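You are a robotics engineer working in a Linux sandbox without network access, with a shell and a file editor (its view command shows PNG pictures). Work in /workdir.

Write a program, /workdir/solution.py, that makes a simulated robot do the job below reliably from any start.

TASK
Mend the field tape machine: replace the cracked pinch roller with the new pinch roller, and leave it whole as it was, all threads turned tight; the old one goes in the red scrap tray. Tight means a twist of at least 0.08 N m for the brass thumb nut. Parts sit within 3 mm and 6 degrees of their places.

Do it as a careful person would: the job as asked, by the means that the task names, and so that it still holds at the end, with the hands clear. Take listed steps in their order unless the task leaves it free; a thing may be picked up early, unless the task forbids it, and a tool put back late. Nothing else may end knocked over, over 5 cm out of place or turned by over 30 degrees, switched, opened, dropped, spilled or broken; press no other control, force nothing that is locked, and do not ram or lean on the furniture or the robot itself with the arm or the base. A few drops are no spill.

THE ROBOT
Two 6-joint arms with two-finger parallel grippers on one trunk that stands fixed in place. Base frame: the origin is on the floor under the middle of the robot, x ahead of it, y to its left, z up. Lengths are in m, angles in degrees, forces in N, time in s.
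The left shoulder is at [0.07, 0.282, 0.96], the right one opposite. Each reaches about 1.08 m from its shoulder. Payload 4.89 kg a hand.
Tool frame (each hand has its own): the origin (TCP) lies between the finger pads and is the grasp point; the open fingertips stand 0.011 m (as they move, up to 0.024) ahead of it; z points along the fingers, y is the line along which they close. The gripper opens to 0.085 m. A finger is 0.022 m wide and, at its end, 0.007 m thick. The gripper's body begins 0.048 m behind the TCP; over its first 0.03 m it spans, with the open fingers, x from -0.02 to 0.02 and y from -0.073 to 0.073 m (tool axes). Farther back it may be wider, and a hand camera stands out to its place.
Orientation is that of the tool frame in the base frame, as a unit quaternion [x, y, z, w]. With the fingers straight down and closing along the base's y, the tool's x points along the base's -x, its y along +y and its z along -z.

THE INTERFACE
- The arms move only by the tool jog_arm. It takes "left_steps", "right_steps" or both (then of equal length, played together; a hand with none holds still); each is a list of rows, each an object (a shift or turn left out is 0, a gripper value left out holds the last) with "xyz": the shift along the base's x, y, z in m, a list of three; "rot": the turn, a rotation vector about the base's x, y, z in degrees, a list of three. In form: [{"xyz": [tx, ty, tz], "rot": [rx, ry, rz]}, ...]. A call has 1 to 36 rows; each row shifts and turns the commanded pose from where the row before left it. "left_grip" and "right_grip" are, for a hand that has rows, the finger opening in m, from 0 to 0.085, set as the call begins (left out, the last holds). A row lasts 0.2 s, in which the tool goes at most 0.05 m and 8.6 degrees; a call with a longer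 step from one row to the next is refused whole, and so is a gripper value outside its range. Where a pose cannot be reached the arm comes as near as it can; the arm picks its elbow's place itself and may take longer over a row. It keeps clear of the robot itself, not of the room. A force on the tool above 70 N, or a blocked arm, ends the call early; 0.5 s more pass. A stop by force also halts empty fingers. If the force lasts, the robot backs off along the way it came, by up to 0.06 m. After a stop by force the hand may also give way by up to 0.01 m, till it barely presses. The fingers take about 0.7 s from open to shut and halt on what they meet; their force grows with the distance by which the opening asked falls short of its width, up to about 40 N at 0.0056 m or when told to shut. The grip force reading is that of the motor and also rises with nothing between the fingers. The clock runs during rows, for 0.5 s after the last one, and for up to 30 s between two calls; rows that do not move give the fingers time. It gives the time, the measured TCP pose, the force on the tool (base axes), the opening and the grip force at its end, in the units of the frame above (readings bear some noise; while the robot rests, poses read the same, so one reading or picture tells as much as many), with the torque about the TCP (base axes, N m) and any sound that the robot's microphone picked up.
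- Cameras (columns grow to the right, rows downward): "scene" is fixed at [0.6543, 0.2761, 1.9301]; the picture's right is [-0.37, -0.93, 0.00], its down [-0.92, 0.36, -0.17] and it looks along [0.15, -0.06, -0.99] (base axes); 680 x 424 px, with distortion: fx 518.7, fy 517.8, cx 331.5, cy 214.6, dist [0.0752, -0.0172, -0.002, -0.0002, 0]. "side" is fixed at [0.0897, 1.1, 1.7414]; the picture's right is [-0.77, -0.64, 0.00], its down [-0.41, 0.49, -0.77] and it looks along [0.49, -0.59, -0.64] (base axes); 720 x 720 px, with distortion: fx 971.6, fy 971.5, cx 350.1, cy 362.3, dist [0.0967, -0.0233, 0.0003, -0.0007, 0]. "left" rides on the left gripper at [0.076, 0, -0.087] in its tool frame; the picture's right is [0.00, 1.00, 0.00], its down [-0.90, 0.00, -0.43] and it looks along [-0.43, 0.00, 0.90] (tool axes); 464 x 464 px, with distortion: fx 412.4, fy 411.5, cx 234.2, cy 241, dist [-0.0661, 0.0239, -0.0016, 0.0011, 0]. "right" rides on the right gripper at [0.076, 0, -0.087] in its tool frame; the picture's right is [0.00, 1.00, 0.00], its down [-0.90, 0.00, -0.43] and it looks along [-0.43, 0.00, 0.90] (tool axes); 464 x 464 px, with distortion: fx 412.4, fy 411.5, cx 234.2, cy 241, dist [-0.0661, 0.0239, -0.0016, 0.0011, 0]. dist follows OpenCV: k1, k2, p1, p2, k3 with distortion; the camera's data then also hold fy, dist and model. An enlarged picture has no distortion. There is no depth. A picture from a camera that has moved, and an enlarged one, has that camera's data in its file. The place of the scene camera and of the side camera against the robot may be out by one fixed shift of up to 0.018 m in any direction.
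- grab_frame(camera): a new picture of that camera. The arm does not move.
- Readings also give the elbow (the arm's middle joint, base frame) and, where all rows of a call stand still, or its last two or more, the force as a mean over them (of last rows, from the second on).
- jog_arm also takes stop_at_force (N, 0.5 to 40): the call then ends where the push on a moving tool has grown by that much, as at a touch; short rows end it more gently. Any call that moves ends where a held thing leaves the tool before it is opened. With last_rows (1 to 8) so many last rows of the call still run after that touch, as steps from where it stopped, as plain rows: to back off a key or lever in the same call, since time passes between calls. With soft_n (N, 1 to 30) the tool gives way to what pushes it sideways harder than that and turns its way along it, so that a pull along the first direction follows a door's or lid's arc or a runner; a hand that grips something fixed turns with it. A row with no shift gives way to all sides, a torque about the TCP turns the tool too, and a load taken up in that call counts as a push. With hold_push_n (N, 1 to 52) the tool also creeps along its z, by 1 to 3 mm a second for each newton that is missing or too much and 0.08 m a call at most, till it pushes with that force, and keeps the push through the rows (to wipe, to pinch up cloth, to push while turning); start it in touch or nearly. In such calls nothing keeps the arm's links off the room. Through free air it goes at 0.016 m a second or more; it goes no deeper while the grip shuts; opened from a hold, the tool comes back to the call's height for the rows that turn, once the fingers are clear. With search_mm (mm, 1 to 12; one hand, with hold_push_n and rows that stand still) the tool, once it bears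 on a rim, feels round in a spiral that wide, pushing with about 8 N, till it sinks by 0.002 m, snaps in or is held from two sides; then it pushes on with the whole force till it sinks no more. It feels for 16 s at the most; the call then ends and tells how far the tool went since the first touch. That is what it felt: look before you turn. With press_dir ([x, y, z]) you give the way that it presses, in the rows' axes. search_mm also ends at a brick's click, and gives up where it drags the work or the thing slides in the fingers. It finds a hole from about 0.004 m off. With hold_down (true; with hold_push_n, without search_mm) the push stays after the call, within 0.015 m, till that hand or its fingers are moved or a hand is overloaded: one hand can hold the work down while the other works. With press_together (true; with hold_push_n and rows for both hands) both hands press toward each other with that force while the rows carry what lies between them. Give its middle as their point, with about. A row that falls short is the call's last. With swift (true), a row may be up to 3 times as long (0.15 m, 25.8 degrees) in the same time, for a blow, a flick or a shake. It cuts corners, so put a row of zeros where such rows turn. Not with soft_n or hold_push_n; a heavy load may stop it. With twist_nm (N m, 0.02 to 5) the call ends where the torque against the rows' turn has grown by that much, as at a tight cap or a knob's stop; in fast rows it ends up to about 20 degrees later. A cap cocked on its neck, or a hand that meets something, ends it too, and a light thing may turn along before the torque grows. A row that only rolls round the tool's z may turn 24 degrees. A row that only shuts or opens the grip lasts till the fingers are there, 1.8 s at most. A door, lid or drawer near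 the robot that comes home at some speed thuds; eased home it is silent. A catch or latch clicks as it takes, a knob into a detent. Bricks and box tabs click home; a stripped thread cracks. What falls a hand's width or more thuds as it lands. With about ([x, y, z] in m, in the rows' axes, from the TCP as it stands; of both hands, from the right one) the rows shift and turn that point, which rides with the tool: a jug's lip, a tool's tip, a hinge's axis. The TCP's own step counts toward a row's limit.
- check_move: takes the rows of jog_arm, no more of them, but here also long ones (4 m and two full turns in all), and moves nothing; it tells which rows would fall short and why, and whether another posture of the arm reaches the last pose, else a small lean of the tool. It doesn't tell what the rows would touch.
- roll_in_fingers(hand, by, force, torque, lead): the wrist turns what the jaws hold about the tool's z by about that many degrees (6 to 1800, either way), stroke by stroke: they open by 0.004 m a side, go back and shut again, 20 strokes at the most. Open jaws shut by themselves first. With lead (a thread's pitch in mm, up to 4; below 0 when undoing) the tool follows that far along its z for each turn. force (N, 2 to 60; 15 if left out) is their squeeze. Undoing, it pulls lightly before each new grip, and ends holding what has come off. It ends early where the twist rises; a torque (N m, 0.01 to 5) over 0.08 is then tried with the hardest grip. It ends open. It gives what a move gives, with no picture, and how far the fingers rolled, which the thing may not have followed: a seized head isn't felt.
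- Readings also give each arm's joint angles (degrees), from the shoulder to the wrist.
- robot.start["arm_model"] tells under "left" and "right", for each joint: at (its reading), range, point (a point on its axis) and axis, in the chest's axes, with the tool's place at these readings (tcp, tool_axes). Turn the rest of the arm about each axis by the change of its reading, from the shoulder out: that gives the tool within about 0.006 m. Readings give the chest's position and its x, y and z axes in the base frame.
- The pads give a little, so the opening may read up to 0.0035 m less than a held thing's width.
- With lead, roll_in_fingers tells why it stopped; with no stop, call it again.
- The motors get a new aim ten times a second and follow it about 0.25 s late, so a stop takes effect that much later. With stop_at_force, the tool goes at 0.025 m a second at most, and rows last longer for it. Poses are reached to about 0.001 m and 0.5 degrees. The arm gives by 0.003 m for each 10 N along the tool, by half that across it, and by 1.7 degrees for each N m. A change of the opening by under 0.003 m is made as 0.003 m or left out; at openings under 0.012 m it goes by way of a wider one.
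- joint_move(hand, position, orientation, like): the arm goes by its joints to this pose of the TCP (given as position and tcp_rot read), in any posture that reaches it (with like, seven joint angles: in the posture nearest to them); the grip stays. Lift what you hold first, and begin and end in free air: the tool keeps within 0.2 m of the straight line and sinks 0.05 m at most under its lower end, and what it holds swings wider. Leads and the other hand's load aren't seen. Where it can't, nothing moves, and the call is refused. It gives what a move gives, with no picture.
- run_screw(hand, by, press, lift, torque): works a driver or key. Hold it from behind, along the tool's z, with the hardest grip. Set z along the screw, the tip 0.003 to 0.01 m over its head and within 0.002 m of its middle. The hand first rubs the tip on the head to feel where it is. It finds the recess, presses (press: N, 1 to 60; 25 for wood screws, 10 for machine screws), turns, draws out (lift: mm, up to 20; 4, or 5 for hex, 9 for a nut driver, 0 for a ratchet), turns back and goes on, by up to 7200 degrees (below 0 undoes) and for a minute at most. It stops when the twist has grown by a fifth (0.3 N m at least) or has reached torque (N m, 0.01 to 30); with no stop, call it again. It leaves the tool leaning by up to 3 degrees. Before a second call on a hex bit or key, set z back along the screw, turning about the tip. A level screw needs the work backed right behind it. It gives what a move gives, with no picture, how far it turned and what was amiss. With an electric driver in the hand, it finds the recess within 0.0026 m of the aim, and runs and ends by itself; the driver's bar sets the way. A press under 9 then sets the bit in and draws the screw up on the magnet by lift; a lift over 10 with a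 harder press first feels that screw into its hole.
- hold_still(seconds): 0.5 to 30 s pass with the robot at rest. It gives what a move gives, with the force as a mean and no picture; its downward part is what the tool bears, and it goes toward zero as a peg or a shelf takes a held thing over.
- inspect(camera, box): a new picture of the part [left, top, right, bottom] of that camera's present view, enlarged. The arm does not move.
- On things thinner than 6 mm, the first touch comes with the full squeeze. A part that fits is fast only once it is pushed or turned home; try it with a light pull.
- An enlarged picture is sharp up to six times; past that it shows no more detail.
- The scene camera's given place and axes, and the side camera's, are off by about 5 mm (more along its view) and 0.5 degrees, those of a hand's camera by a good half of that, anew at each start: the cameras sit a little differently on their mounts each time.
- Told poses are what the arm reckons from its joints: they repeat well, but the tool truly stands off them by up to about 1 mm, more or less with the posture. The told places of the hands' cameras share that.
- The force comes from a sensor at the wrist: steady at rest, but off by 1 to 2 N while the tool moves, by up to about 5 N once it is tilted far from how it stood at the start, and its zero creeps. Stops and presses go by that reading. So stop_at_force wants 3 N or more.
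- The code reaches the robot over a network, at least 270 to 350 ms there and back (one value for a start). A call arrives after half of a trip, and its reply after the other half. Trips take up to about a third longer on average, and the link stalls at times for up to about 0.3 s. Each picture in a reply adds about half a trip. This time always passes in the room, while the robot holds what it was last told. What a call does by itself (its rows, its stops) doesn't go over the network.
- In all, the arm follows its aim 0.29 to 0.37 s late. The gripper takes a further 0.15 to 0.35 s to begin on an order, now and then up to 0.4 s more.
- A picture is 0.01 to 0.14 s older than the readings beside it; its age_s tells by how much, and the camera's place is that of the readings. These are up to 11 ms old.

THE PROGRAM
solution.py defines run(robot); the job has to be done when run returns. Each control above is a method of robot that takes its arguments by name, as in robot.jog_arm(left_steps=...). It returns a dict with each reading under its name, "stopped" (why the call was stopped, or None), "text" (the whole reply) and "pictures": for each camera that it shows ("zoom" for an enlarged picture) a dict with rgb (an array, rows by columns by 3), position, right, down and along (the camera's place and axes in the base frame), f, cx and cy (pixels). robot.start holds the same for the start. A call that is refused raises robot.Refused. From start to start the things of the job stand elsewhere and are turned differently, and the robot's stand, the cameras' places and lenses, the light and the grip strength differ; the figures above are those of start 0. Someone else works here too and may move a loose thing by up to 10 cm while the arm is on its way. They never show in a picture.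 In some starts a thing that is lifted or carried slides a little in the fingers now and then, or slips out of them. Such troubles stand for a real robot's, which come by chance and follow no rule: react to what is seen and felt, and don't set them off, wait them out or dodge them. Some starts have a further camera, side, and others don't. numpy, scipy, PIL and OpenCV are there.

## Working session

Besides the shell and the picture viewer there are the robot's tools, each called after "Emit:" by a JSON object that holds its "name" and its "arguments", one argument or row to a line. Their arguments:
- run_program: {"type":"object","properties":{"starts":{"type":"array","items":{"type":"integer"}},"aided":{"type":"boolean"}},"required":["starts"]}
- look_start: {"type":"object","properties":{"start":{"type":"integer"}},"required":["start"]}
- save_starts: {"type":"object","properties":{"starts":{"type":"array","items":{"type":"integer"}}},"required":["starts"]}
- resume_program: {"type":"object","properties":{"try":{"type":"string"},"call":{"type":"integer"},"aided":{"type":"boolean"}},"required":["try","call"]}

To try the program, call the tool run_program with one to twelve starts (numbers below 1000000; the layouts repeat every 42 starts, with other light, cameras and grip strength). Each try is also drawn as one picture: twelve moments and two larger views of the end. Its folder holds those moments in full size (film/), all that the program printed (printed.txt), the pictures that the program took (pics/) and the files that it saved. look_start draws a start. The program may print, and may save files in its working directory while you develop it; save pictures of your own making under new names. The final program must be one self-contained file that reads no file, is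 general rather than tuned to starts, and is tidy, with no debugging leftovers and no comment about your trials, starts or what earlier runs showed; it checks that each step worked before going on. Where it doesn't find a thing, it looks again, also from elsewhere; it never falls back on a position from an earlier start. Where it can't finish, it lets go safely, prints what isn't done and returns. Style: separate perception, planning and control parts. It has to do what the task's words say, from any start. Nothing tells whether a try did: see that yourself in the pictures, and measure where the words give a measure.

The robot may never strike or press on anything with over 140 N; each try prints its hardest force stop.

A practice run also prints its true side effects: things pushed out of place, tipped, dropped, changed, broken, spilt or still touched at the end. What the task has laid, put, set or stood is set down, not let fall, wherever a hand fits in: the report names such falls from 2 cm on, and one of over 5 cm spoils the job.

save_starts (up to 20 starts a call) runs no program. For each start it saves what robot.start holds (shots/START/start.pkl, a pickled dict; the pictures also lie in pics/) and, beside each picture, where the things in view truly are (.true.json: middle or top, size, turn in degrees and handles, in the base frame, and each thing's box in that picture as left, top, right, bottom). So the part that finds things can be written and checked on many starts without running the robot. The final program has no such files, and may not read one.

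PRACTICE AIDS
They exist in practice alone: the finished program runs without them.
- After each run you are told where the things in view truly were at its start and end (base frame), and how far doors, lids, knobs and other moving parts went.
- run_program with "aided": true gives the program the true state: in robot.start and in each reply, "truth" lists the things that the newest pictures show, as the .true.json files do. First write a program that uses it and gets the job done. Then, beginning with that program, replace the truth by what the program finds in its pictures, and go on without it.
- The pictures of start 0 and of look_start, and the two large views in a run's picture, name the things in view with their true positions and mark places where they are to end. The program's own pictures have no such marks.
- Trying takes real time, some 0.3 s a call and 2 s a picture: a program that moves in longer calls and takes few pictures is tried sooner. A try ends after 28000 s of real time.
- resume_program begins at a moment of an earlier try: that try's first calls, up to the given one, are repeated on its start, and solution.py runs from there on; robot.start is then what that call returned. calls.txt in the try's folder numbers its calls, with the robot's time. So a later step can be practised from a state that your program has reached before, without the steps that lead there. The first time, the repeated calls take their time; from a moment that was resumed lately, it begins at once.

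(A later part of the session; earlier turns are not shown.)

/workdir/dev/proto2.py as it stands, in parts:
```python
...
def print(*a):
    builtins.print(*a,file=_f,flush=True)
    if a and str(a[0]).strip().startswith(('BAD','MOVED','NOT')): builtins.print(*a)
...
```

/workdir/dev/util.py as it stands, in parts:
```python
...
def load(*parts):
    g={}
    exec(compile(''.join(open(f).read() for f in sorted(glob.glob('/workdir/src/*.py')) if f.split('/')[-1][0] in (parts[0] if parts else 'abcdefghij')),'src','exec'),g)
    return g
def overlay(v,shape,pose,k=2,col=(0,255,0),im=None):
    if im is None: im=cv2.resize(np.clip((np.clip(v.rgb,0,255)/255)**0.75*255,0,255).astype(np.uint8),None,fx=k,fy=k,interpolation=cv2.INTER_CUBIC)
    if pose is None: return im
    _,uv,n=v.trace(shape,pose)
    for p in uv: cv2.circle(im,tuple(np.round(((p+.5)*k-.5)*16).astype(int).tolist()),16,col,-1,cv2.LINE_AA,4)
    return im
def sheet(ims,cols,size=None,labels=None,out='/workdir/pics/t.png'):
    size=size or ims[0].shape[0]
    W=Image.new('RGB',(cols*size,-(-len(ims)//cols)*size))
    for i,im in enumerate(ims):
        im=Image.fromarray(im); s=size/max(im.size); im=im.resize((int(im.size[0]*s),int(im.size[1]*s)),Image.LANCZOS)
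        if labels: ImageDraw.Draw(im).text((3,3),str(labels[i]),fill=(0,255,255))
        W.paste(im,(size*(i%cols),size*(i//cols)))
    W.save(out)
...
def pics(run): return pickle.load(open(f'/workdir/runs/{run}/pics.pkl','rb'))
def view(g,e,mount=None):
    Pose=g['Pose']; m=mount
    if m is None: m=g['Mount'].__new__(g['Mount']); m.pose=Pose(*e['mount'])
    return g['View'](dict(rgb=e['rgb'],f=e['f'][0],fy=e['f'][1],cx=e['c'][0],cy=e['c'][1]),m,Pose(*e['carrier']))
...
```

```bash
cd /workdir && python - <<'E'
import sys; sys.path.insert(0,'dev')
from util import *
G=load('abcdefgh'); globals().update(G)
np.set_printoptions(suppress=True,precision=2)
for run in ('020_start23','019_start27'):
    P=pics(run); ax=np.array([0,0,1.]); o=[]
    for i,e in enumerate(P):
        p=e['bench']['brass thumb nut']
        if p is None: continue
        a=p[1][:,2]; a=a*np.sign(a@ax); 
        if a@ax<0.97: o.append((i,np.round(a,2).tolist()))
        ax=a
    print(run,o)
P=pics('020_start23'); print([(i,e['t'],len(e['truth'])) for i,e in enumerate(P) if e.get('part')=='brass thumb nut'][:22])
ims=[];lab=[]
for i in (21,80,88,92):
    ims.append(overlay(view(G,P[i]),None,None,k=1)); lab.append(i)
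sheet(ims,4,360,lab)
E
grep -n "left the tool" -B3 runs/014_start1/printed.txt | head -20; grep -c . runs/014_start1/calls.txt
```

```text
020_start23 [(79, [-0.09, 1.0, 0.0]), (81, [-0.31, 0.01, -0.95]), (88, [-0.0, -0.0, -1.0])]
019_start27 [(141, [0.51, -0.86, -0.0]), (143, [0.32, -0.01, 0.95]), (149, [0.0, 0.0, 1.0])]
[(16, 136.8, 11), (17, 223.3, 11), (18, 309.6, 11), (19, 358.3, 11), (20, 365.0, 11), (21, 375.9, 11), (67, 823.2, 0), (68, 834.2, 0), (69, 840.5, 0), (70, 850.6, 0), (71, 854.9, 0), (73, 885.2, 0), (74, 885.2, 0), (76, 894.4, 0), (77, 894.4, 0), (78, 894.4, 0), (79, 910.6, 0), (80, 921.5, 0), (81, 927.5, 0), (82, 930.5, 0), (83, 933.5, 0), (84, 943.2, 0)]
126
```

View /workdir/pics/t.png

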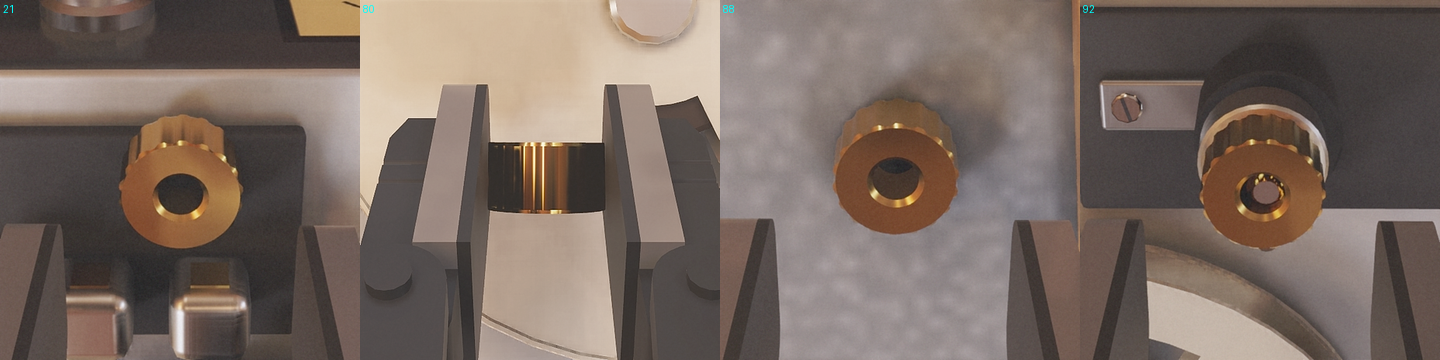

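```bash
cd /workdir; ls; ls dev; wc -l src/*.py; cat dev/build.sh; cat src/a_head.py src/b_shapes.py
```

```text
dev
pics
runs
shots
solution.py
src
start0
base.py
build.sh
cam.py
e1.py
e2.py
e3.py
e4.py
e5.py
e6.py
e7.py
e8.py
ed.py
kin.py
layouts.py
lg.sh
lg2.sh
mont.py
proto.py
proto2.py
t1.py
t10.py
t11.py
t12.py
t13.py
t14.py
t15.py
t16.py
t17.py
t18.py
t2.py
t3.py
t4.py
t5.py
t6.py
t7.py
t8.py
t9.py
util.py
z_debug.py
z_drop.py
z_edge.py
z_short.py
   72 src/a_head.py
  174 src/b_shapes.py
  178 src/c_edges.py
  192 src/d_recognise.py
  397 src/e_plan.py
  152 src/f_arm.py
  144 src/g_scout.py
  257 src/h_job.py
 1566 total
#!/bin/bash
cd /workdir; cat src/*.py "$@" > solution.py; python -m pyflakes solution.py 2>/dev/null; python -c "import ast;ast.parse(open('solution.py').read())"; wc -l solution.py
"""Replace the cracked pinch roller of the field tape machine with the new one.

The file has four parts: what is known of the shapes of things, perception, planning and control.
Lengths are in m, angles in degrees, forces in N.
"""
import collections
import functools
import itertools

import cv2
import numpy as np
from scipy.spatial.transform import Rotation

UP = np.array([0.0, 0.0, 1.0])


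class Pose:
    """A rigid placement: position p and rotation matrix R."""

    def __init__(self, p=(0, 0, 0), R=None):
        self.p = np.array(p, float)
        self.R = np.eye(3) if R is None else np.array(R, float)

    @staticmethod
    def level(p, yaw=0.0):
        return Pose(p, Rotation.from_euler("z", yaw, degrees=True).as_matrix())

    def __matmul__(self, other):
        return Pose(self.at(other.p), self.R @ other.R)

    def at(self, points):
        return np.asarray(points, float) @ self.R.T + self.p

    def inverse(self):
        return Pose(-self.p @ self.R, self.R.T)

    def shifted(self, shift):
        return Pose(self.p + shift, self.R)

    def nudged(self, step):
        """Shifted by step[:3] and turned by the rotation vector step[3:], in its own axes."""
        return self @ Pose(step[:3], Rotation.from_rotvec(step[3:], degrees=True).as_matrix())

    @property
    def yaw(self):
        return np.degrees(np.arctan2(self.R[1, 0], self.R[0, 0]))

    @property
    def heading(self):
        """The way that its z axis leans."""
        return np.degrees(np.arctan2(self.R[1, 2], self.R[0, 2]))

    @property
    def lean(self):
        """The angle between its z axis and the vertical, whichever end is up."""
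        return np.degrees(np.arccos(min(1.0, abs(self.R[2, 2]))))


def distance(a, b):
    return np.linalg.norm(a.p - b.p)


def turn_between(a, b):
    """The rotation vector that turns pose a into pose b."""
    return Rotation.from_matrix(b.R @ a.R.T).as_rotvec(degrees=True)


def much_the_same(a, b, within):
    """Whether two poses lie this near, with their z axes in line."""
    return distance(a, b) < within and abs(a.R[:, 2] @ b.R[:, 2]) > np.cos(np.radians(6))


# ======================================================================================
# The shapes of things
# ======================================================================================
# A shape is a function from the eye's place, in the thing's own frame, to its visible edges.
# The machine's frame lies on the deck under the middle of the cover, with x toward the reels.

DESK = -0.075
SPINDLE = np.array([-0.0026, -0.0356, 0.0])
SPINDLE_TOP = 0.038
PLATE_TOP = 0.004
REEL_TOP = 0.0134
REELS = [(0.0916, 0.0745), (0.0916, -0.0745)]
POSTS = [(0.0038, 0.1184), (0.0038, -0.1184)]
COVER_SIZE = np.array([0.047, 0.150, 0.045])
THREAD_PITCH_MM = 1.0


def line(start, end, step=0.006):
    """Edge points along a line, as rows of position and direction."""
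    start, end = np.array(start, float), np.array(end, float)
    length = np.linalg.norm(end - start)
    count = max(2, round(length / step))
    points = start + (end - start) * ((np.arange(count) + 0.5) / count)[:, None]
    return np.hstack([points, np.tile((end - start) / length, (count, 1))])


def arc(centre, radius, count, middle=0.0, half=np.pi):
    angles = middle + half * ((np.arange(count) + 0.5) / count * 2 - 1)
    cos, sin, zero = np.cos(angles), np.sin(angles), np.zeros(count)
    return np.hstack([np.column_stack([cos, sin, zero]) * radius + centre, np.column_stack([-sin, cos, zero])])


def rectangle(half_x, half_y, z, step=0.006, corner=0.002):
    x, y = half_x - corner, half_y - corner
    return np.vstack([line((s * half_x, -y, z), (s * half_x, y, z), step) for s in (1, -1)]
                     + [line((-x, s * half_y, z), (x, s * half_y, z), step) for s in (1, -1)])


def rigid(*edges):
    edges = np.vstack(edges)
    return lambda eye: edges


DECK_EDGES = np.vstack(
    [line((-0.0293, -0.145, 0), (-0.0293, 0.145, 0)), line((0.1564, -0.03, 0), (0.1564, 0.03, 0))]
    + [line((-0.025, y, 0), (0.15, y, 0)) for y in (0.15, -0.15)]
    + [arc((x, y, REEL_TOP), 0.0646, 50, half=2.4) for x, y in REELS]
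    + [arc((x, y, 0.016), 0.007, 10) for x, y in REELS]
    + [arc((x, y, 0.0138), 0.0095, 14) for x, y in POSTS])
STRIP_EDGES = rectangle(0.0112, 0.0655, COVER_SIZE[2], 0.003, 0.001)

DECK = rigid(DECK_EDGES)
CLOSED_MACHINE = rigid(DECK_EDGES, STRIP_EDGES[::2])


class Tray:
    """A tray; its frame lies on the desk under its middle, with x along its length."""

    def __init__(self, name, half, wall, floor, rim, corner, upright_walls):
        self.name, self.half, self.wall, self.floor, self.rim = name, np.array(half), wall, floor, rim
        self.corner, self.upright_walls = corner, upright_walls
        self.pose = None

    def shape(self, eye):
        edges = []
        for axis, side in itertools.product((0, 1), (1, -1)):
            outer, inner = self.half[axis], self.half[axis] - self.wall
            toward = side * eye[axis]
            for offset, z in ((outer, 0.0 if self.upright_walls and toward > outer else self.rim),
                              (inner, self.floor if self.upright_walls and toward < inner else self.rim)):
                ends = [np.insert([s * (self.half[1 - axis] - self.corner), z], axis, side * offset) for s in (1, -1)]
                edges.append(line(*ends))
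        return np.vstack(edges)

    def spots(self, margin, step=0.02):
        """Places on its floor that lie this far inside its walls."""
        xs, ys = (np.linspace(-h, h, 1 + round(2 * h / step)) for h in self.half - self.wall - margin)
        return self.pose.at([(x, y, self.floor) for x in xs for y in ys])

    def holds(self, point):
        return np.all(np.abs(self.pose.inverse().at(point)[:2]) < self.half - self.wall)


class Cover:
    """The head cover; its frame lies under its middle, with y along its length."""

    name = "head cover"
    width = COVER_SIZE[0]
    play = 0.009  # how much wider it may feel between the fingers when it leans
    shape = staticmethod(rigid(STRIP_EDGES))

    def __init__(self):
        self.pose = None

    def across(self, held):
        return self.width

    def outline(self):
        half_x, half_y = COVER_SIZE[:2] / 2
        return rectangle(half_x, half_y, 0.0, 0.008, 0.0)[:, :3]

    def top(self):
        corners = itertools.product((-0.5, 0.5), (-0.5, 0.5), (1,))
        return self.pose.at(np.array(list(corners)) * COVER_SIZE)[:, 2].max()


class Ring:
    """A part that goes on the spindle; its frame lies at its middle, with z along its bore."""

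    play = 0.002

    def __init__(self, name, radius, face, height, seat, gap, bush=None, free_lift=0.0):
        self.name, self.radius, self.face, self.height = name, radius, face, height
        self.seat = seat  # the height of its underside above the deck, on the spindle
        self.gap = gap  # how far the fingertips stay above its underside
        self.bush = bush  # the radius of a roller's bush
        self.free_lift = free_lift  # how high above its seat it stays until it is turned
        self.width = 2 * radius
        self.pose = None
        self.warmth = None  # its colour, as first seen

    def shape(self, eye):
        near = np.arctan2(eye[1], eye[0])
        top = np.array([0, 0, np.copysign(self.height / 2, eye[2])])
        inward = -top / abs(top[2])
        facing = (abs(eye[2]) - self.height / 2) / np.linalg.norm(eye)
        rim = top + 0.0005 * inward
        edges = [arc(-rim, self.radius, 20, near, 1.3)]
        if facing > 0.06:
            edges += [arc(top, self.face, 12, near, 1.0), arc(rim, self.radius, 24, near + np.pi, 2.0)]
        else:
            edges += [arc(rim, self.radius, 20, near, 1.3)]
        if facing > 0.25:
            edges += [arc(top, 0.00425, 24), arc(top + 0.0008 * inward, 0.0034, 10, near + np.pi, 1.6)]
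            edges += [arc(top, self.bush, 32)] if self.bush else []
        if facing < 0.9:
            for side in (near + 1.45, near - 1.45):
                flank = self.radius * np.array([np.cos(side), np.sin(side), 0])
                edges.append(line(flank + 0.8 * top, flank - 0.8 * top, 0.0015))
        return np.vstack(edges)

    def across(self, held):
        """Its size between the fingers, given its pose in the tool's frame."""
        return self.height if abs(held.R[1, 2]) > 0.7 else self.width

    def threaded_shape(self, eye):
        """Its shape without the edges that the spindle hides."""
        edges, near = self.shape(eye), eye[:2] / np.linalg.norm(eye[:2])
        return edges[(edges[:, :2] @ near > 0) | (np.abs(edges[:, :2] @ [near[1], -near[0]]) > 0.0034)]

    def outline(self):
        return np.vstack([arc((0, 0, s * self.height / 2), radius, 16)[:, :3]
                          for s in (1, -1) for radius in (self.radius, self.radius / 2)])

    def rest_height(self, lean):
        """How high its middle stands above what it rests on."""
        return self.height / 2 * np.cos(np.radians(lean)) + self.radius * np.sin(np.radians(lean))

    def top(self):
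        return self.pose.p[2] + self.rest_height(self.pose.lean)


def make_rings():
    return (Ring("brass thumb nut", 0.0094, 0.0091, 0.010, 0.029, 0.002, free_lift=0.0065),
            Ring("roller collar", 0.01052, 0.00997, 0.008, 0.021, 0.002),
            Ring("cracked pinch roller", 0.01252, 0.012, 0.014, 0.007, 0.003, bush=0.00705),
            Ring("new pinch roller", 0.01252, 0.012, 0.014, 0.007, 0.003, bush=0.00705))


def make_trays():
    return (Tray("spare roller tray", (0.100, 0.075), 0.005, 0.006, 0.012, 0.006, True),
            Tray("red scrap tray", (0.066, 0.043), 0.005, 0.004, 0.024, 0.012, False))
```

```bash
cd /workdir; cat src/h_job.py
```

```text
# ======================================================================================
# Control: the job
# ======================================================================================

class Job:
    """The repair, step by step."""

    ATTEMPTS = 8
    TIGHT_NM = 0.15

    def __init__(self, robot):
        self.robot = robot
        self.bench = Bench()
        self.arms = {hand: Arm(robot, hand, self.bench) for hand in ("left", "right")}
        self.reaches = {hand: arm.reach for hand, arm in self.arms.items()}
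        self.scout = Scout(robot, self.bench, self.arms)
        self.cover_home = None

    def steps(self):
        bench = self.bench
        return [("find the machine", self.scout.find_machine),
                ("find the trays and the new roller", self.scout.survey_desk),
                ("take the cover off", self.take_cover_off),
                ("find the spindle", self.scout.find_spindle),
                ("undo the thumb nut", self.undo_nut),
                ("lay the thumb nut aside", lambda: self.move(bench.nut, "plate")),
                ("lay the collar aside", lambda: self.move(bench.collar, "plate")),
                ("put the cracked roller in the scrap tray", lambda: self.move(bench.old, "scrap tray")),
                ("fit the new roller", lambda: self.move(bench.new, "spindle")),
                ("fit the collar", lambda: self.move(bench.collar, "spindle")),
                ("fit the thumb nut", lambda: self.move(bench.nut, "spindle")),
                ("tighten the thumb nut", self.tighten_nut),
                ("put the cover back", self.put_cover_back)]

    def persist(self, part, attempt, failure):
        """Repeat the attempt until it returns True, looking for the part whenever it goes astray."""
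        for _ in range(self.ATTEMPTS):
            try:
                if attempt():
                    return
            except Mislaid:
                print(f"The {part.name} is not where it should be; looking for it.")
                for arm in self.arms.values():
                    if distance(arm.pose, part.pose) < 0.1:
                        arm.rise(HOVER)
                self.scout.search(part)
        raise Trouble(f"the {part.name} {failure}")

    def approach(self, part, plan):
        """Bring open fingers round the part, by the grasp that plan(hands) gives after a close look.

        Returns the arm.
        """
        seen_by = None
        for _ in range(self.ATTEMPTS):
            grasp = (seen_by and plan([seen_by.hand])) or plan(self.arms)
            if grasp is None:
                break
            arm, expected = self.scout.use(grasp.hand), part.pose
            arm.travel(grasp.stance.raised(HOVER), grasp.opening)
            if seen_by is not arm:
                if not self.scout.sight(arm, part, expected):
                    break
                seen_by = arm if much_the_same(expected, part.pose, 0.004) else None
                continue
            arm.descend(grasp.stance.p[2], 7)
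            if arm.height < grasp.stance.p[2] + 0.002:
                return arm
            self.bench.snags.append(grasp.stance)
            arm.rise(HOVER)
            seen_by = None
        raise Mislaid

    def pick(self, part, plan):
        """Take hold of the part; returns the arm."""
        arm = self.approach(part, plan)
        if not arm.hold(part):
            arm.release(part)
            raise Mislaid
        return arm

    def carry(self, arm, plan, put):
        """Take the load to where plan() says, allowing for its sliding in the fingers, and put it there.

        Returns the name of the place.
        """
        part, checked = arm.load, False
        self.scout.check_hold(arm)
        for _ in range(self.ATTEMPTS):
            target = plan()
            if target is None:
                break
            arm.travel(target.stance.raised(target.entry + 0.008))
            if not checked:
                checked = self.scout.check_hold(arm)
            elif put(arm, target):
                arm.release(part)
                if not self.scout.sight(arm, part, part.pose):
                    raise Mislaid
                return target.name
            else:
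                self.bench.snags.append(target.stance)
                arm.rise(target.entry + 0.008)
                checked = False
                if not self.bench.over_machine(target.stance.p):
                    self.scout.find_trays()
        raise Trouble(f"the {part.name} can't be put down")

    @staticmethod
    def set_down(arm, target):
        """Lower the load until it stands; returns whether that is at the height foreseen."""
        z = target.stance.p[2]
        return arm.descend(z, 4, beyond=0.005) and arm.height < z + 0.004

    def slide_on(self, arm, target):
        """Feed the ring onto the spindle and down; returns whether it went all the way."""
        z = target.stance.p[2]
        depth = z + arm.load.free_lift
        arm.descend(z + target.entry, 5, beyond=0.004)
        for force in (8, 20, None):
            if arm.height < z + target.entry - 0.001:
                arm.descend(depth, 5, beyond=0.003)
                if arm.height < depth + 0.0015:
                    return True
            if force:
                arm.push(force, search_mm=3)
        return False

    def move(self, ring, goal):
        """Bring a ring to the goal, by way of other places where one hold won't do."""
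        bench = self.bench

        def put(arm, target):
            return self.slide_on(arm, target) if target.name == "spindle" else self.set_down(arm, target)

        def attempt():
            arm = next((arm for arm in self.arms.values() if arm.load is ring), None)
            arm = arm or self.pick(ring, lambda hands: plan_pickup(bench, self.reaches, hands, ring, goal))
            arm.rise(bench.lift_off(ring), 0.004)
            reached = self.carry(arm, lambda: plan_carry(bench, self.reaches, arm.hand, ring, arm.held, goal), put)
            if reached == "scrap tray":
                self.scout.find_trays()
            return reached == goal and bench.has_arrived(ring, goal)

        self.persist(ring, attempt, f"didn't get to the {goal}")

    def undo_nut(self):
        nut = self.bench.nut

        def attempt():
            if not self.bench.on_spindle(nut):
                return True
            arm = self.approach(nut, lambda _: plan_turning(self.bench))
            held = arm.pose.inverse() @ nut.pose
            if "come off" not in arm.roll(-1):
                arm.release(nut)
                return False
            nut.pose = arm.pose @ held
            if not arm.hold(nut):
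                raise Mislaid
            return True

        self.persist(nut, attempt, "won't come off")

    def tighten_nut(self):
        bench, nut = self.bench, self.bench.nut

        def attempt():
            if not bench.on_spindle(nut):
                self.move(nut, "spindle")
            arm = self.approach(nut, lambda _: plan_turning(bench))
            tight = "torque asked" in arm.roll(1, torque=self.TIGHT_NM)
            arm.release(nut)
            if not self.scout.sight(arm, nut, nut.pose):
                raise Mislaid
            if tight and bench.above_seat(nut) > 0.0015:
                self.undo_nut()
                self.move(nut, "spindle")
                return False
            return tight

        self.persist(nut, attempt, "won't turn tight")

    def lift_cover(self):
        """Take the cover and lift it clear; returns the arm."""
        cover = self.bench.cover
        arm = self.pick(cover, lambda _: plan_cover_grasp(self.reaches["left"], cover))
        if self.cover_home is None:
            self.scout.check_hold(arm)
            self.cover_home = cover.pose
        arm.rise(0.016, 0.002)
        arm.rise(self.bench.lift_off(cover))
        return arm

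    def take_cover_off(self):
        bench = self.bench
        parked = bench.machine @ COVER_PARKED

        def attempt():
            arm = self.lift_cover()
            self.carry(arm, lambda: plan_cover_setdown(bench, arm.held, parked), self.set_down)
            return much_the_same(parked, bench.cover.pose, 0.006)

        self.persist(bench.cover, attempt, "won't come off")

    def put_cover_back(self):
        bench = self.bench

        def put(arm, target):
            z = target.stance.p[2]
            arm.descend(z, 5, beyond=0.004)
            if arm.height > z + 0.003:
                arm.push(12, search_mm=3)
            return arm.height < z + 0.003

        def attempt():
            arm = self.lift_cover()
            self.carry(arm, lambda: plan_cover_setdown(bench, arm.held, self.cover_home), put)
            return much_the_same(self.cover_home, bench.cover.pose, 0.004) and self.press_cover_home()

        self.persist(bench.cover, attempt, "won't go back on")

    def press_cover_home(self):
        """Press on the cover until it stands as low as it did at first; returns whether it does."""
        arm, top = self.arms["left"], self.bench.machine.p[2] + COVER_SIZE[2]
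        self.scout.touch_cover(0.004)
        for force in (20, 35, 50):
            arm.push(force)
            if "snap" in arm.reading["text"]:
                break
        return self.scout.touch_cover(0.004) < top + 0.0007

    def withdraw(self):
        """Set down whatever is still held, and take the hands away."""
        for arm in self.arms.values():
            try:
                part = arm.load
                if part is not None:
                    arm.descend(arm.height - 0.02, 4, beyond=0.25)
                    arm.release(part)
                if self.bench.machine is not None:
                    arm.rest()
            except (Trouble, Mislaid, self.robot.Refused):
                print(f"The {arm.hand} hand could not be taken clear.")


def run(robot):
    job = Job(robot)
    to_do = job.steps()
    try:
        while to_do:
            to_do[0][1]()
            to_do.pop(0)
        print("The new pinch roller is fitted, the machine is whole and the cracked roller is in the scrap tray.")
    except (Trouble, robot.Refused) as trouble:
        print(f"Stopped because {trouble}. Not done: {', '.join(name for name, _ in to_do)}.")
    job.withdraw()
```

```bash
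cd /workdir; cat src/g_scout.py src/f_arm.py
```

```text
# ======================================================================================
# Control: taking the cameras to where they are needed
# ======================================================================================

class Scout:
    """Finds things and keeps the bench's record of them true."""

    WIDE_OPEN = 0.085

    def __init__(self, robot, bench, arms):
        self.robot, self.bench, self.arms = robot, bench, arms

    def use(self, hand):
        """That arm, with the other one out of its way."""
        for arm in self.arms.values():
            if arm.hand != hand:
                arm.rest()
        return self.arms[hand]

    def views(self, lookouts):
        """Go to each of the lookouts that is within reach, and yield the arm and its view."""
        machine = self.bench.machine
        for hand, place, yaw in lookouts:
            stance = plan_lookout(self.arms[hand].reach, machine.at(place), machine.yaw + yaw)
            if stance is not None:
                arm = self.use(hand)
                arm.travel(stance, None if arm.load else self.WIDE_OPEN)
                yield arm, arm.look()

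    def machine_guesses(self):
        """Where the fixed cameras see the machine; after that, places all over the work area."""
        for camera in ("scene", "side") * 2:
            if camera in self.robot.start["pictures"]:
                picture = self.robot.grab_frame(camera=camera)["pictures"][camera]
                score, pose = spot_machine(View(picture, Mount(picture)), WORK_MIDDLE, WORK_SPAN)
                if score > 0.42:
                    yield pose
        for shift in sorted(lattice((0.09, 0.18), 0.09), key=np.linalg.norm):
            yield Pose(WORK_MIDDLE + shift)

    def find_machine(self):
        """Find the machine, take its height by touch, and calibrate the left camera on it."""
        bench = self.bench
        for guess in self.machine_guesses():
            bench.place_machine(guess)
            for _, view in self.views(MACHINE_LOOKOUTS[:1]):
                score, pose = match_machine(view, guess)
                if score < 0.3:
                    continue
                bench.place_machine(pose)
                views = [view] + [view for _, view in self.views(MACHINE_LOOKOUTS[1:])]
                deck = self.touch_cover(0.02) - COVER_SIZE[2]
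                score, pose = calibrate(views, CLOSED_MACHINE, Pose((*pose.p[:2], deck), pose.R))
                if score > 0.3:
                    bench.place_machine(pose)
                    return
        raise Trouble("the tape machine wasn't found")

    def touch_cover(self, doubt):
        """The height of the top of the cover on the machine, felt with the shut fingers."""
        arm, machine = self.use("left"), self.bench.machine
        contact = Stance(machine.at(UP * (COVER_SIZE[2] + fingertip(0))), machine.yaw, 0)
        arm.travel(contact.raised(doubt), 0.0)
        if not arm.descend(contact.p[2] + doubt / 2, 3.5, beyond=1.5 * doubt):
            raise Trouble("the cover isn't on the machine")
        return arm.height - fingertip(0)

    def find_trays(self):
        """Find both trays with the right camera; returns the last view."""
        missing = list(self.bench.trays)
        for _, view in self.views(TRAY_LOOKOUTS):
            for tray in tuple(missing):
                score, pose = match_tray(view, tray, self.bench.machine @ Pose(TRAY_AREA))
                if score > 0.45:
                    tray.pose = pose
                    missing.remove(tray)
            if not missing:
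                return view
        raise Trouble(f"the {missing[0].name} wasn't found")

    def survey_desk(self):
        """Find the trays, calibrate the right camera on one of them, and find the new roller."""
        spare = self.bench.spare
        views = [self.find_trays()] + [view for _, view in self.views(TRAY_LOOKOUTS[1:3])]
        calibrate(views, spare.shape, spare.pose)
        self.search(self.bench.new)

    def find_spindle(self):
        """See the nut from two opposite sides, which shows the spindle and trues the left camera close up."""
        bench, arm = self.bench, self.use("left")
        for yaws in ((80, -80), (-100, 60), (110, -50)):
            views, marks = [], []
            for yaw in yaws:
                arm.travel(plan_turning(bench).stance._replace(yaw=bench.machine.yaw + yaw).raised(HOVER))
                views.append(arm.look(bench.nut.pose.p))
                marks.append(mark_ring(views[-1], bench.nut, bench.nut.pose))
            if all(mark is not None for mark in marks):
                bench.place_spindle(centre_mount(views, marks))
                return
        raise Trouble("the thumb nut wasn't found under the cover")

    def sight(self, arm, part, guess):
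        """Look closely at where the part should be; if it is there, record its pose and return True."""
        bench, sought = self.bench, part.pose is None
        if part is bench.cover:
            least_side = -1 if arm.load is part else 2 * SIDE_SCORE if sought else SIDE_SCORE
            pose = locate_cover(arm.look(), part, guess, least_side)
        else:
            view = arm.look(guess.p)
            support = () if arm.load is part else (bench.spindle, bench.ground(part))
            pose = locate_ring(view, part, guess, *support, sought=sought)
            if pose is not None and sought and is_another(view, part, pose, bench):
                return False
            if pose is not None and part.warmth is None:
                part.warmth = warmth(view, part, pose)
        if pose is not None:
            part.pose = pose
        return pose is not None

    def check_hold(self, arm):
        """See how the load sits between the fingers; returns whether it sits as was thought."""
        before = arm.load.pose
        if self.sight(arm, arm.load, before):
            arm.held = arm.pose.inverse() @ arm.load.pose
        return much_the_same(before, arm.load.pose, 0.0015)

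    def search(self, part):
        """Look for a part all over the bench, first where it was last."""
        bench = self.bench
        last, part.pose = part.pose, None
        if last is None or not bench.over_machine(last.p):
            self.find_trays()
        for arm, view in self.views(plan_search(bench, part, last)):
            if part is bench.cover:
                guesses = [spot_cover(view, part, last, bench.machine.p[2])]
            else:
                guesses = spot_ring(view, part, bench.ground(part), 4)
                if last is not None and distance(last, bench.seated(part)) < 0.06 and view.shows(bench.spindle, 30):
                    guesses.append(bench.seated(part))
            if any(self.sight(arm, part, guess) for guess in guesses):
                return
        raise Trouble(f"the {part.name} wasn't found")


# ======================================================================================
# Control: the arms
# ======================================================================================

class Trouble(Exception):
    """The job can't be finished."""


class Mislaid(Exception):
    """A part is not where it was thought to be."""


class Arm:
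    """An arm, its camera and the part that it holds. Its aim is the pose that it was last told to take."""

    SETTLING_ROWS = 3
    ZOOM = 0.028

    def __init__(self, robot, hand, bench):
        self.robot, self.hand, self.bench, self.reading = robot, hand, bench, robot.start
        self.model = robot.start["arm_model"][hand]
        self.reach = Reach(self.model, robot.start["chest position"])
        self.aim = self.first_pose = self.pose
        self.mount = Mount(robot.start["pictures"][hand], self.pose)
        self.finder = View(robot.start["pictures"][hand], self.mount)
        self.load = None
        self.held = None  # the load's pose in the tool's frame

    @property
    def pose(self):
        turn = Rotation.from_quat(self.reading[f"{self.hand}_tcp_rot"])
        return Pose(self.reading[f"{self.hand}_position"], turn.as_matrix())

    @property
    def height(self):
        return self.pose.p[2]

    @property
    def opening(self):
        return self.reading[f"{self.hand}_opening"]

    @property
    def stance(self):
        """The aim, with its yaw counted on as far as the wrist is wound."""
        turns = np.subtract(self.reading[f"{self.hand}_joint angles"], self.model["at"])
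        wound = sum(turns[joint] * self.model["axis"][joint][2] for joint in (0, 6))
        return Stance.of(self.aim, Stance.of(self.first_pose).yaw + wound)

    def note(self, reading):
        """Take in the reply to a move; returns why it stopped, or an empty text."""
        self.reading, stopped = reading, reading["stopped"] or ""
        if stopped or distance(self.pose, self.aim) > 0.004:
            self.aim = self.pose
        if self.load is not None:
            self.load.pose = self.pose @ self.held
            if "left the tool" in stopped or self.opening < self.load.across(self.held) - 0.006:
                self.load = None
                raise Mislaid
        return stopped

    def jog(self, poses, opening=None, **options):
        """Go through the poses; returns why it stopped, or an empty text."""
        if opening is not None:
            options[f"{self.hand}_grip"] = float(opening)
        for first in range(0, len(poses), 36):
            chain = [self.aim] + poses[first:first + 36]
            options[f"{self.hand}_steps"] = [{"xyz": (b.p - a.p).tolist(), "rot": turn_between(a, b).tolist()}
                                             for a, b in zip(chain, chain[1:])]
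            self.aim = chain[-1]
            stopped = self.note(self.robot.jog_arm(**options))
            if stopped:
                return stopped
        return ""

    def travel(self, goal, opening=None):
        """Go to the stance, or as near above it as is clear of things, and there set the opening."""
        points = np.vstack([hand_points(self.opening), hand_points(self.opening if opening is None else opening)])
        if self.load is not None:
            points = np.vstack([points, self.held.at(self.load.outline())])
        pace = 0.02 if self.load else 0.04
        for _ in range(3):
            path = plan_path(self.bench.solids(self.load), self.reach, points, self.stance, goal, pace)
            poses = [stance.pose for stance in path]
            if self.jog(poses + poses[-1:] * self.SETTLING_ROWS):
                self.rise(HOVER)
            elif distance(self.pose, poses[-1]) < 0.004:
                break
        else:
            raise Trouble(f"the {self.hand} arm can't get where it has to go")
        if opening is not None and abs(opening - self.opening) > 0.002:
            self.jog([self.aim], opening)

    def rest(self):
        if distance(self.pose, REST[self.hand]) > 0.02:
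            self.travel(REST[self.hand])

    def rise(self, height, pace=0.006):
        steps = np.linspace(0, height, int(np.ceil(height / pace)) + 1)[1:]
        self.jog([self.aim.shifted(UP * step) for step in steps] + [self.aim.shifted(UP * height)] * 2)

    def descend(self, z, force, beyond=0.0):
        """Straight down to the height z, slowly near it, and that far beyond; returns whether it touched."""
        line, levels = self.aim, [self.aim.p[2]]
        while levels[-1] > z - beyond:
            levels.append(max(z - beyond, levels[-1] - np.clip(levels[-1] - z - 0.004, 0.001, 0.004)))
        poses = [Pose((*line.p[:2], level), line.R) for level in levels[1:] + levels[-1:] * 2]
        touched = bool(self.jog(poses, stop_at_force=force))
        if touched:
            self.aim = Pose((*line.p[:2], self.height), line.R)
        return touched

    def push(self, force, **options):
        """Push straight down with this force, then ease off."""
        rows = 1 if options else 12
        self.jog([self.aim] * rows, hold_push_n=force, press_dir=[0, 0, -1], **options)
        self.aim = self.pose

    def hold(self, part):
        """Shut the fingers on the part; returns whether they feel its width."""
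        self.jog([self.aim], 0.0)
        self.held = self.pose.inverse() @ part.pose
        if -0.004 < self.opening - part.across(self.held) < part.play:
            self.load = part
        return self.load is part

    def release(self, part):
        self.load = None
        self.jog([self.aim], part.across(self.pose.inverse() @ part.pose) + FINGER_ROOM)
        self.rise(HOVER)

    def roll(self, way, **options):
        """Turn the nut between the fingers on (way 1) or off (way -1); returns why it stopped."""
        reading = self.robot.roll_in_fingers(hand=self.hand, by=1800 * way, lead=THREAD_PITCH_MM * way,
                                             force=30, **options)
        stopped = self.note(reading)
        self.aim = self.pose
        return stopped

    def look(self, point=None):
        """The camera's whole view, or an enlarged one around the point."""
        if point is None:
            picture = self.robot.grab_frame(camera=self.hand)["pictures"][self.hand]
        else:
            self.finder.carrier = self.pose
            size = np.array(self.finder.rgb.shape[1::-1])
            half = min(self.ZOOM / self.finder.pixel_size(point), size.min() / 2)
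            middle = np.clip(self.finder.project(point), half, size - half)
            box = np.concatenate([middle - half, middle + half]).astype(int).tolist()
            picture = self.robot.inspect(camera=self.hand, box=box)["pictures"]["zoom"]
        return View(picture, self.mount, self.pose)
```

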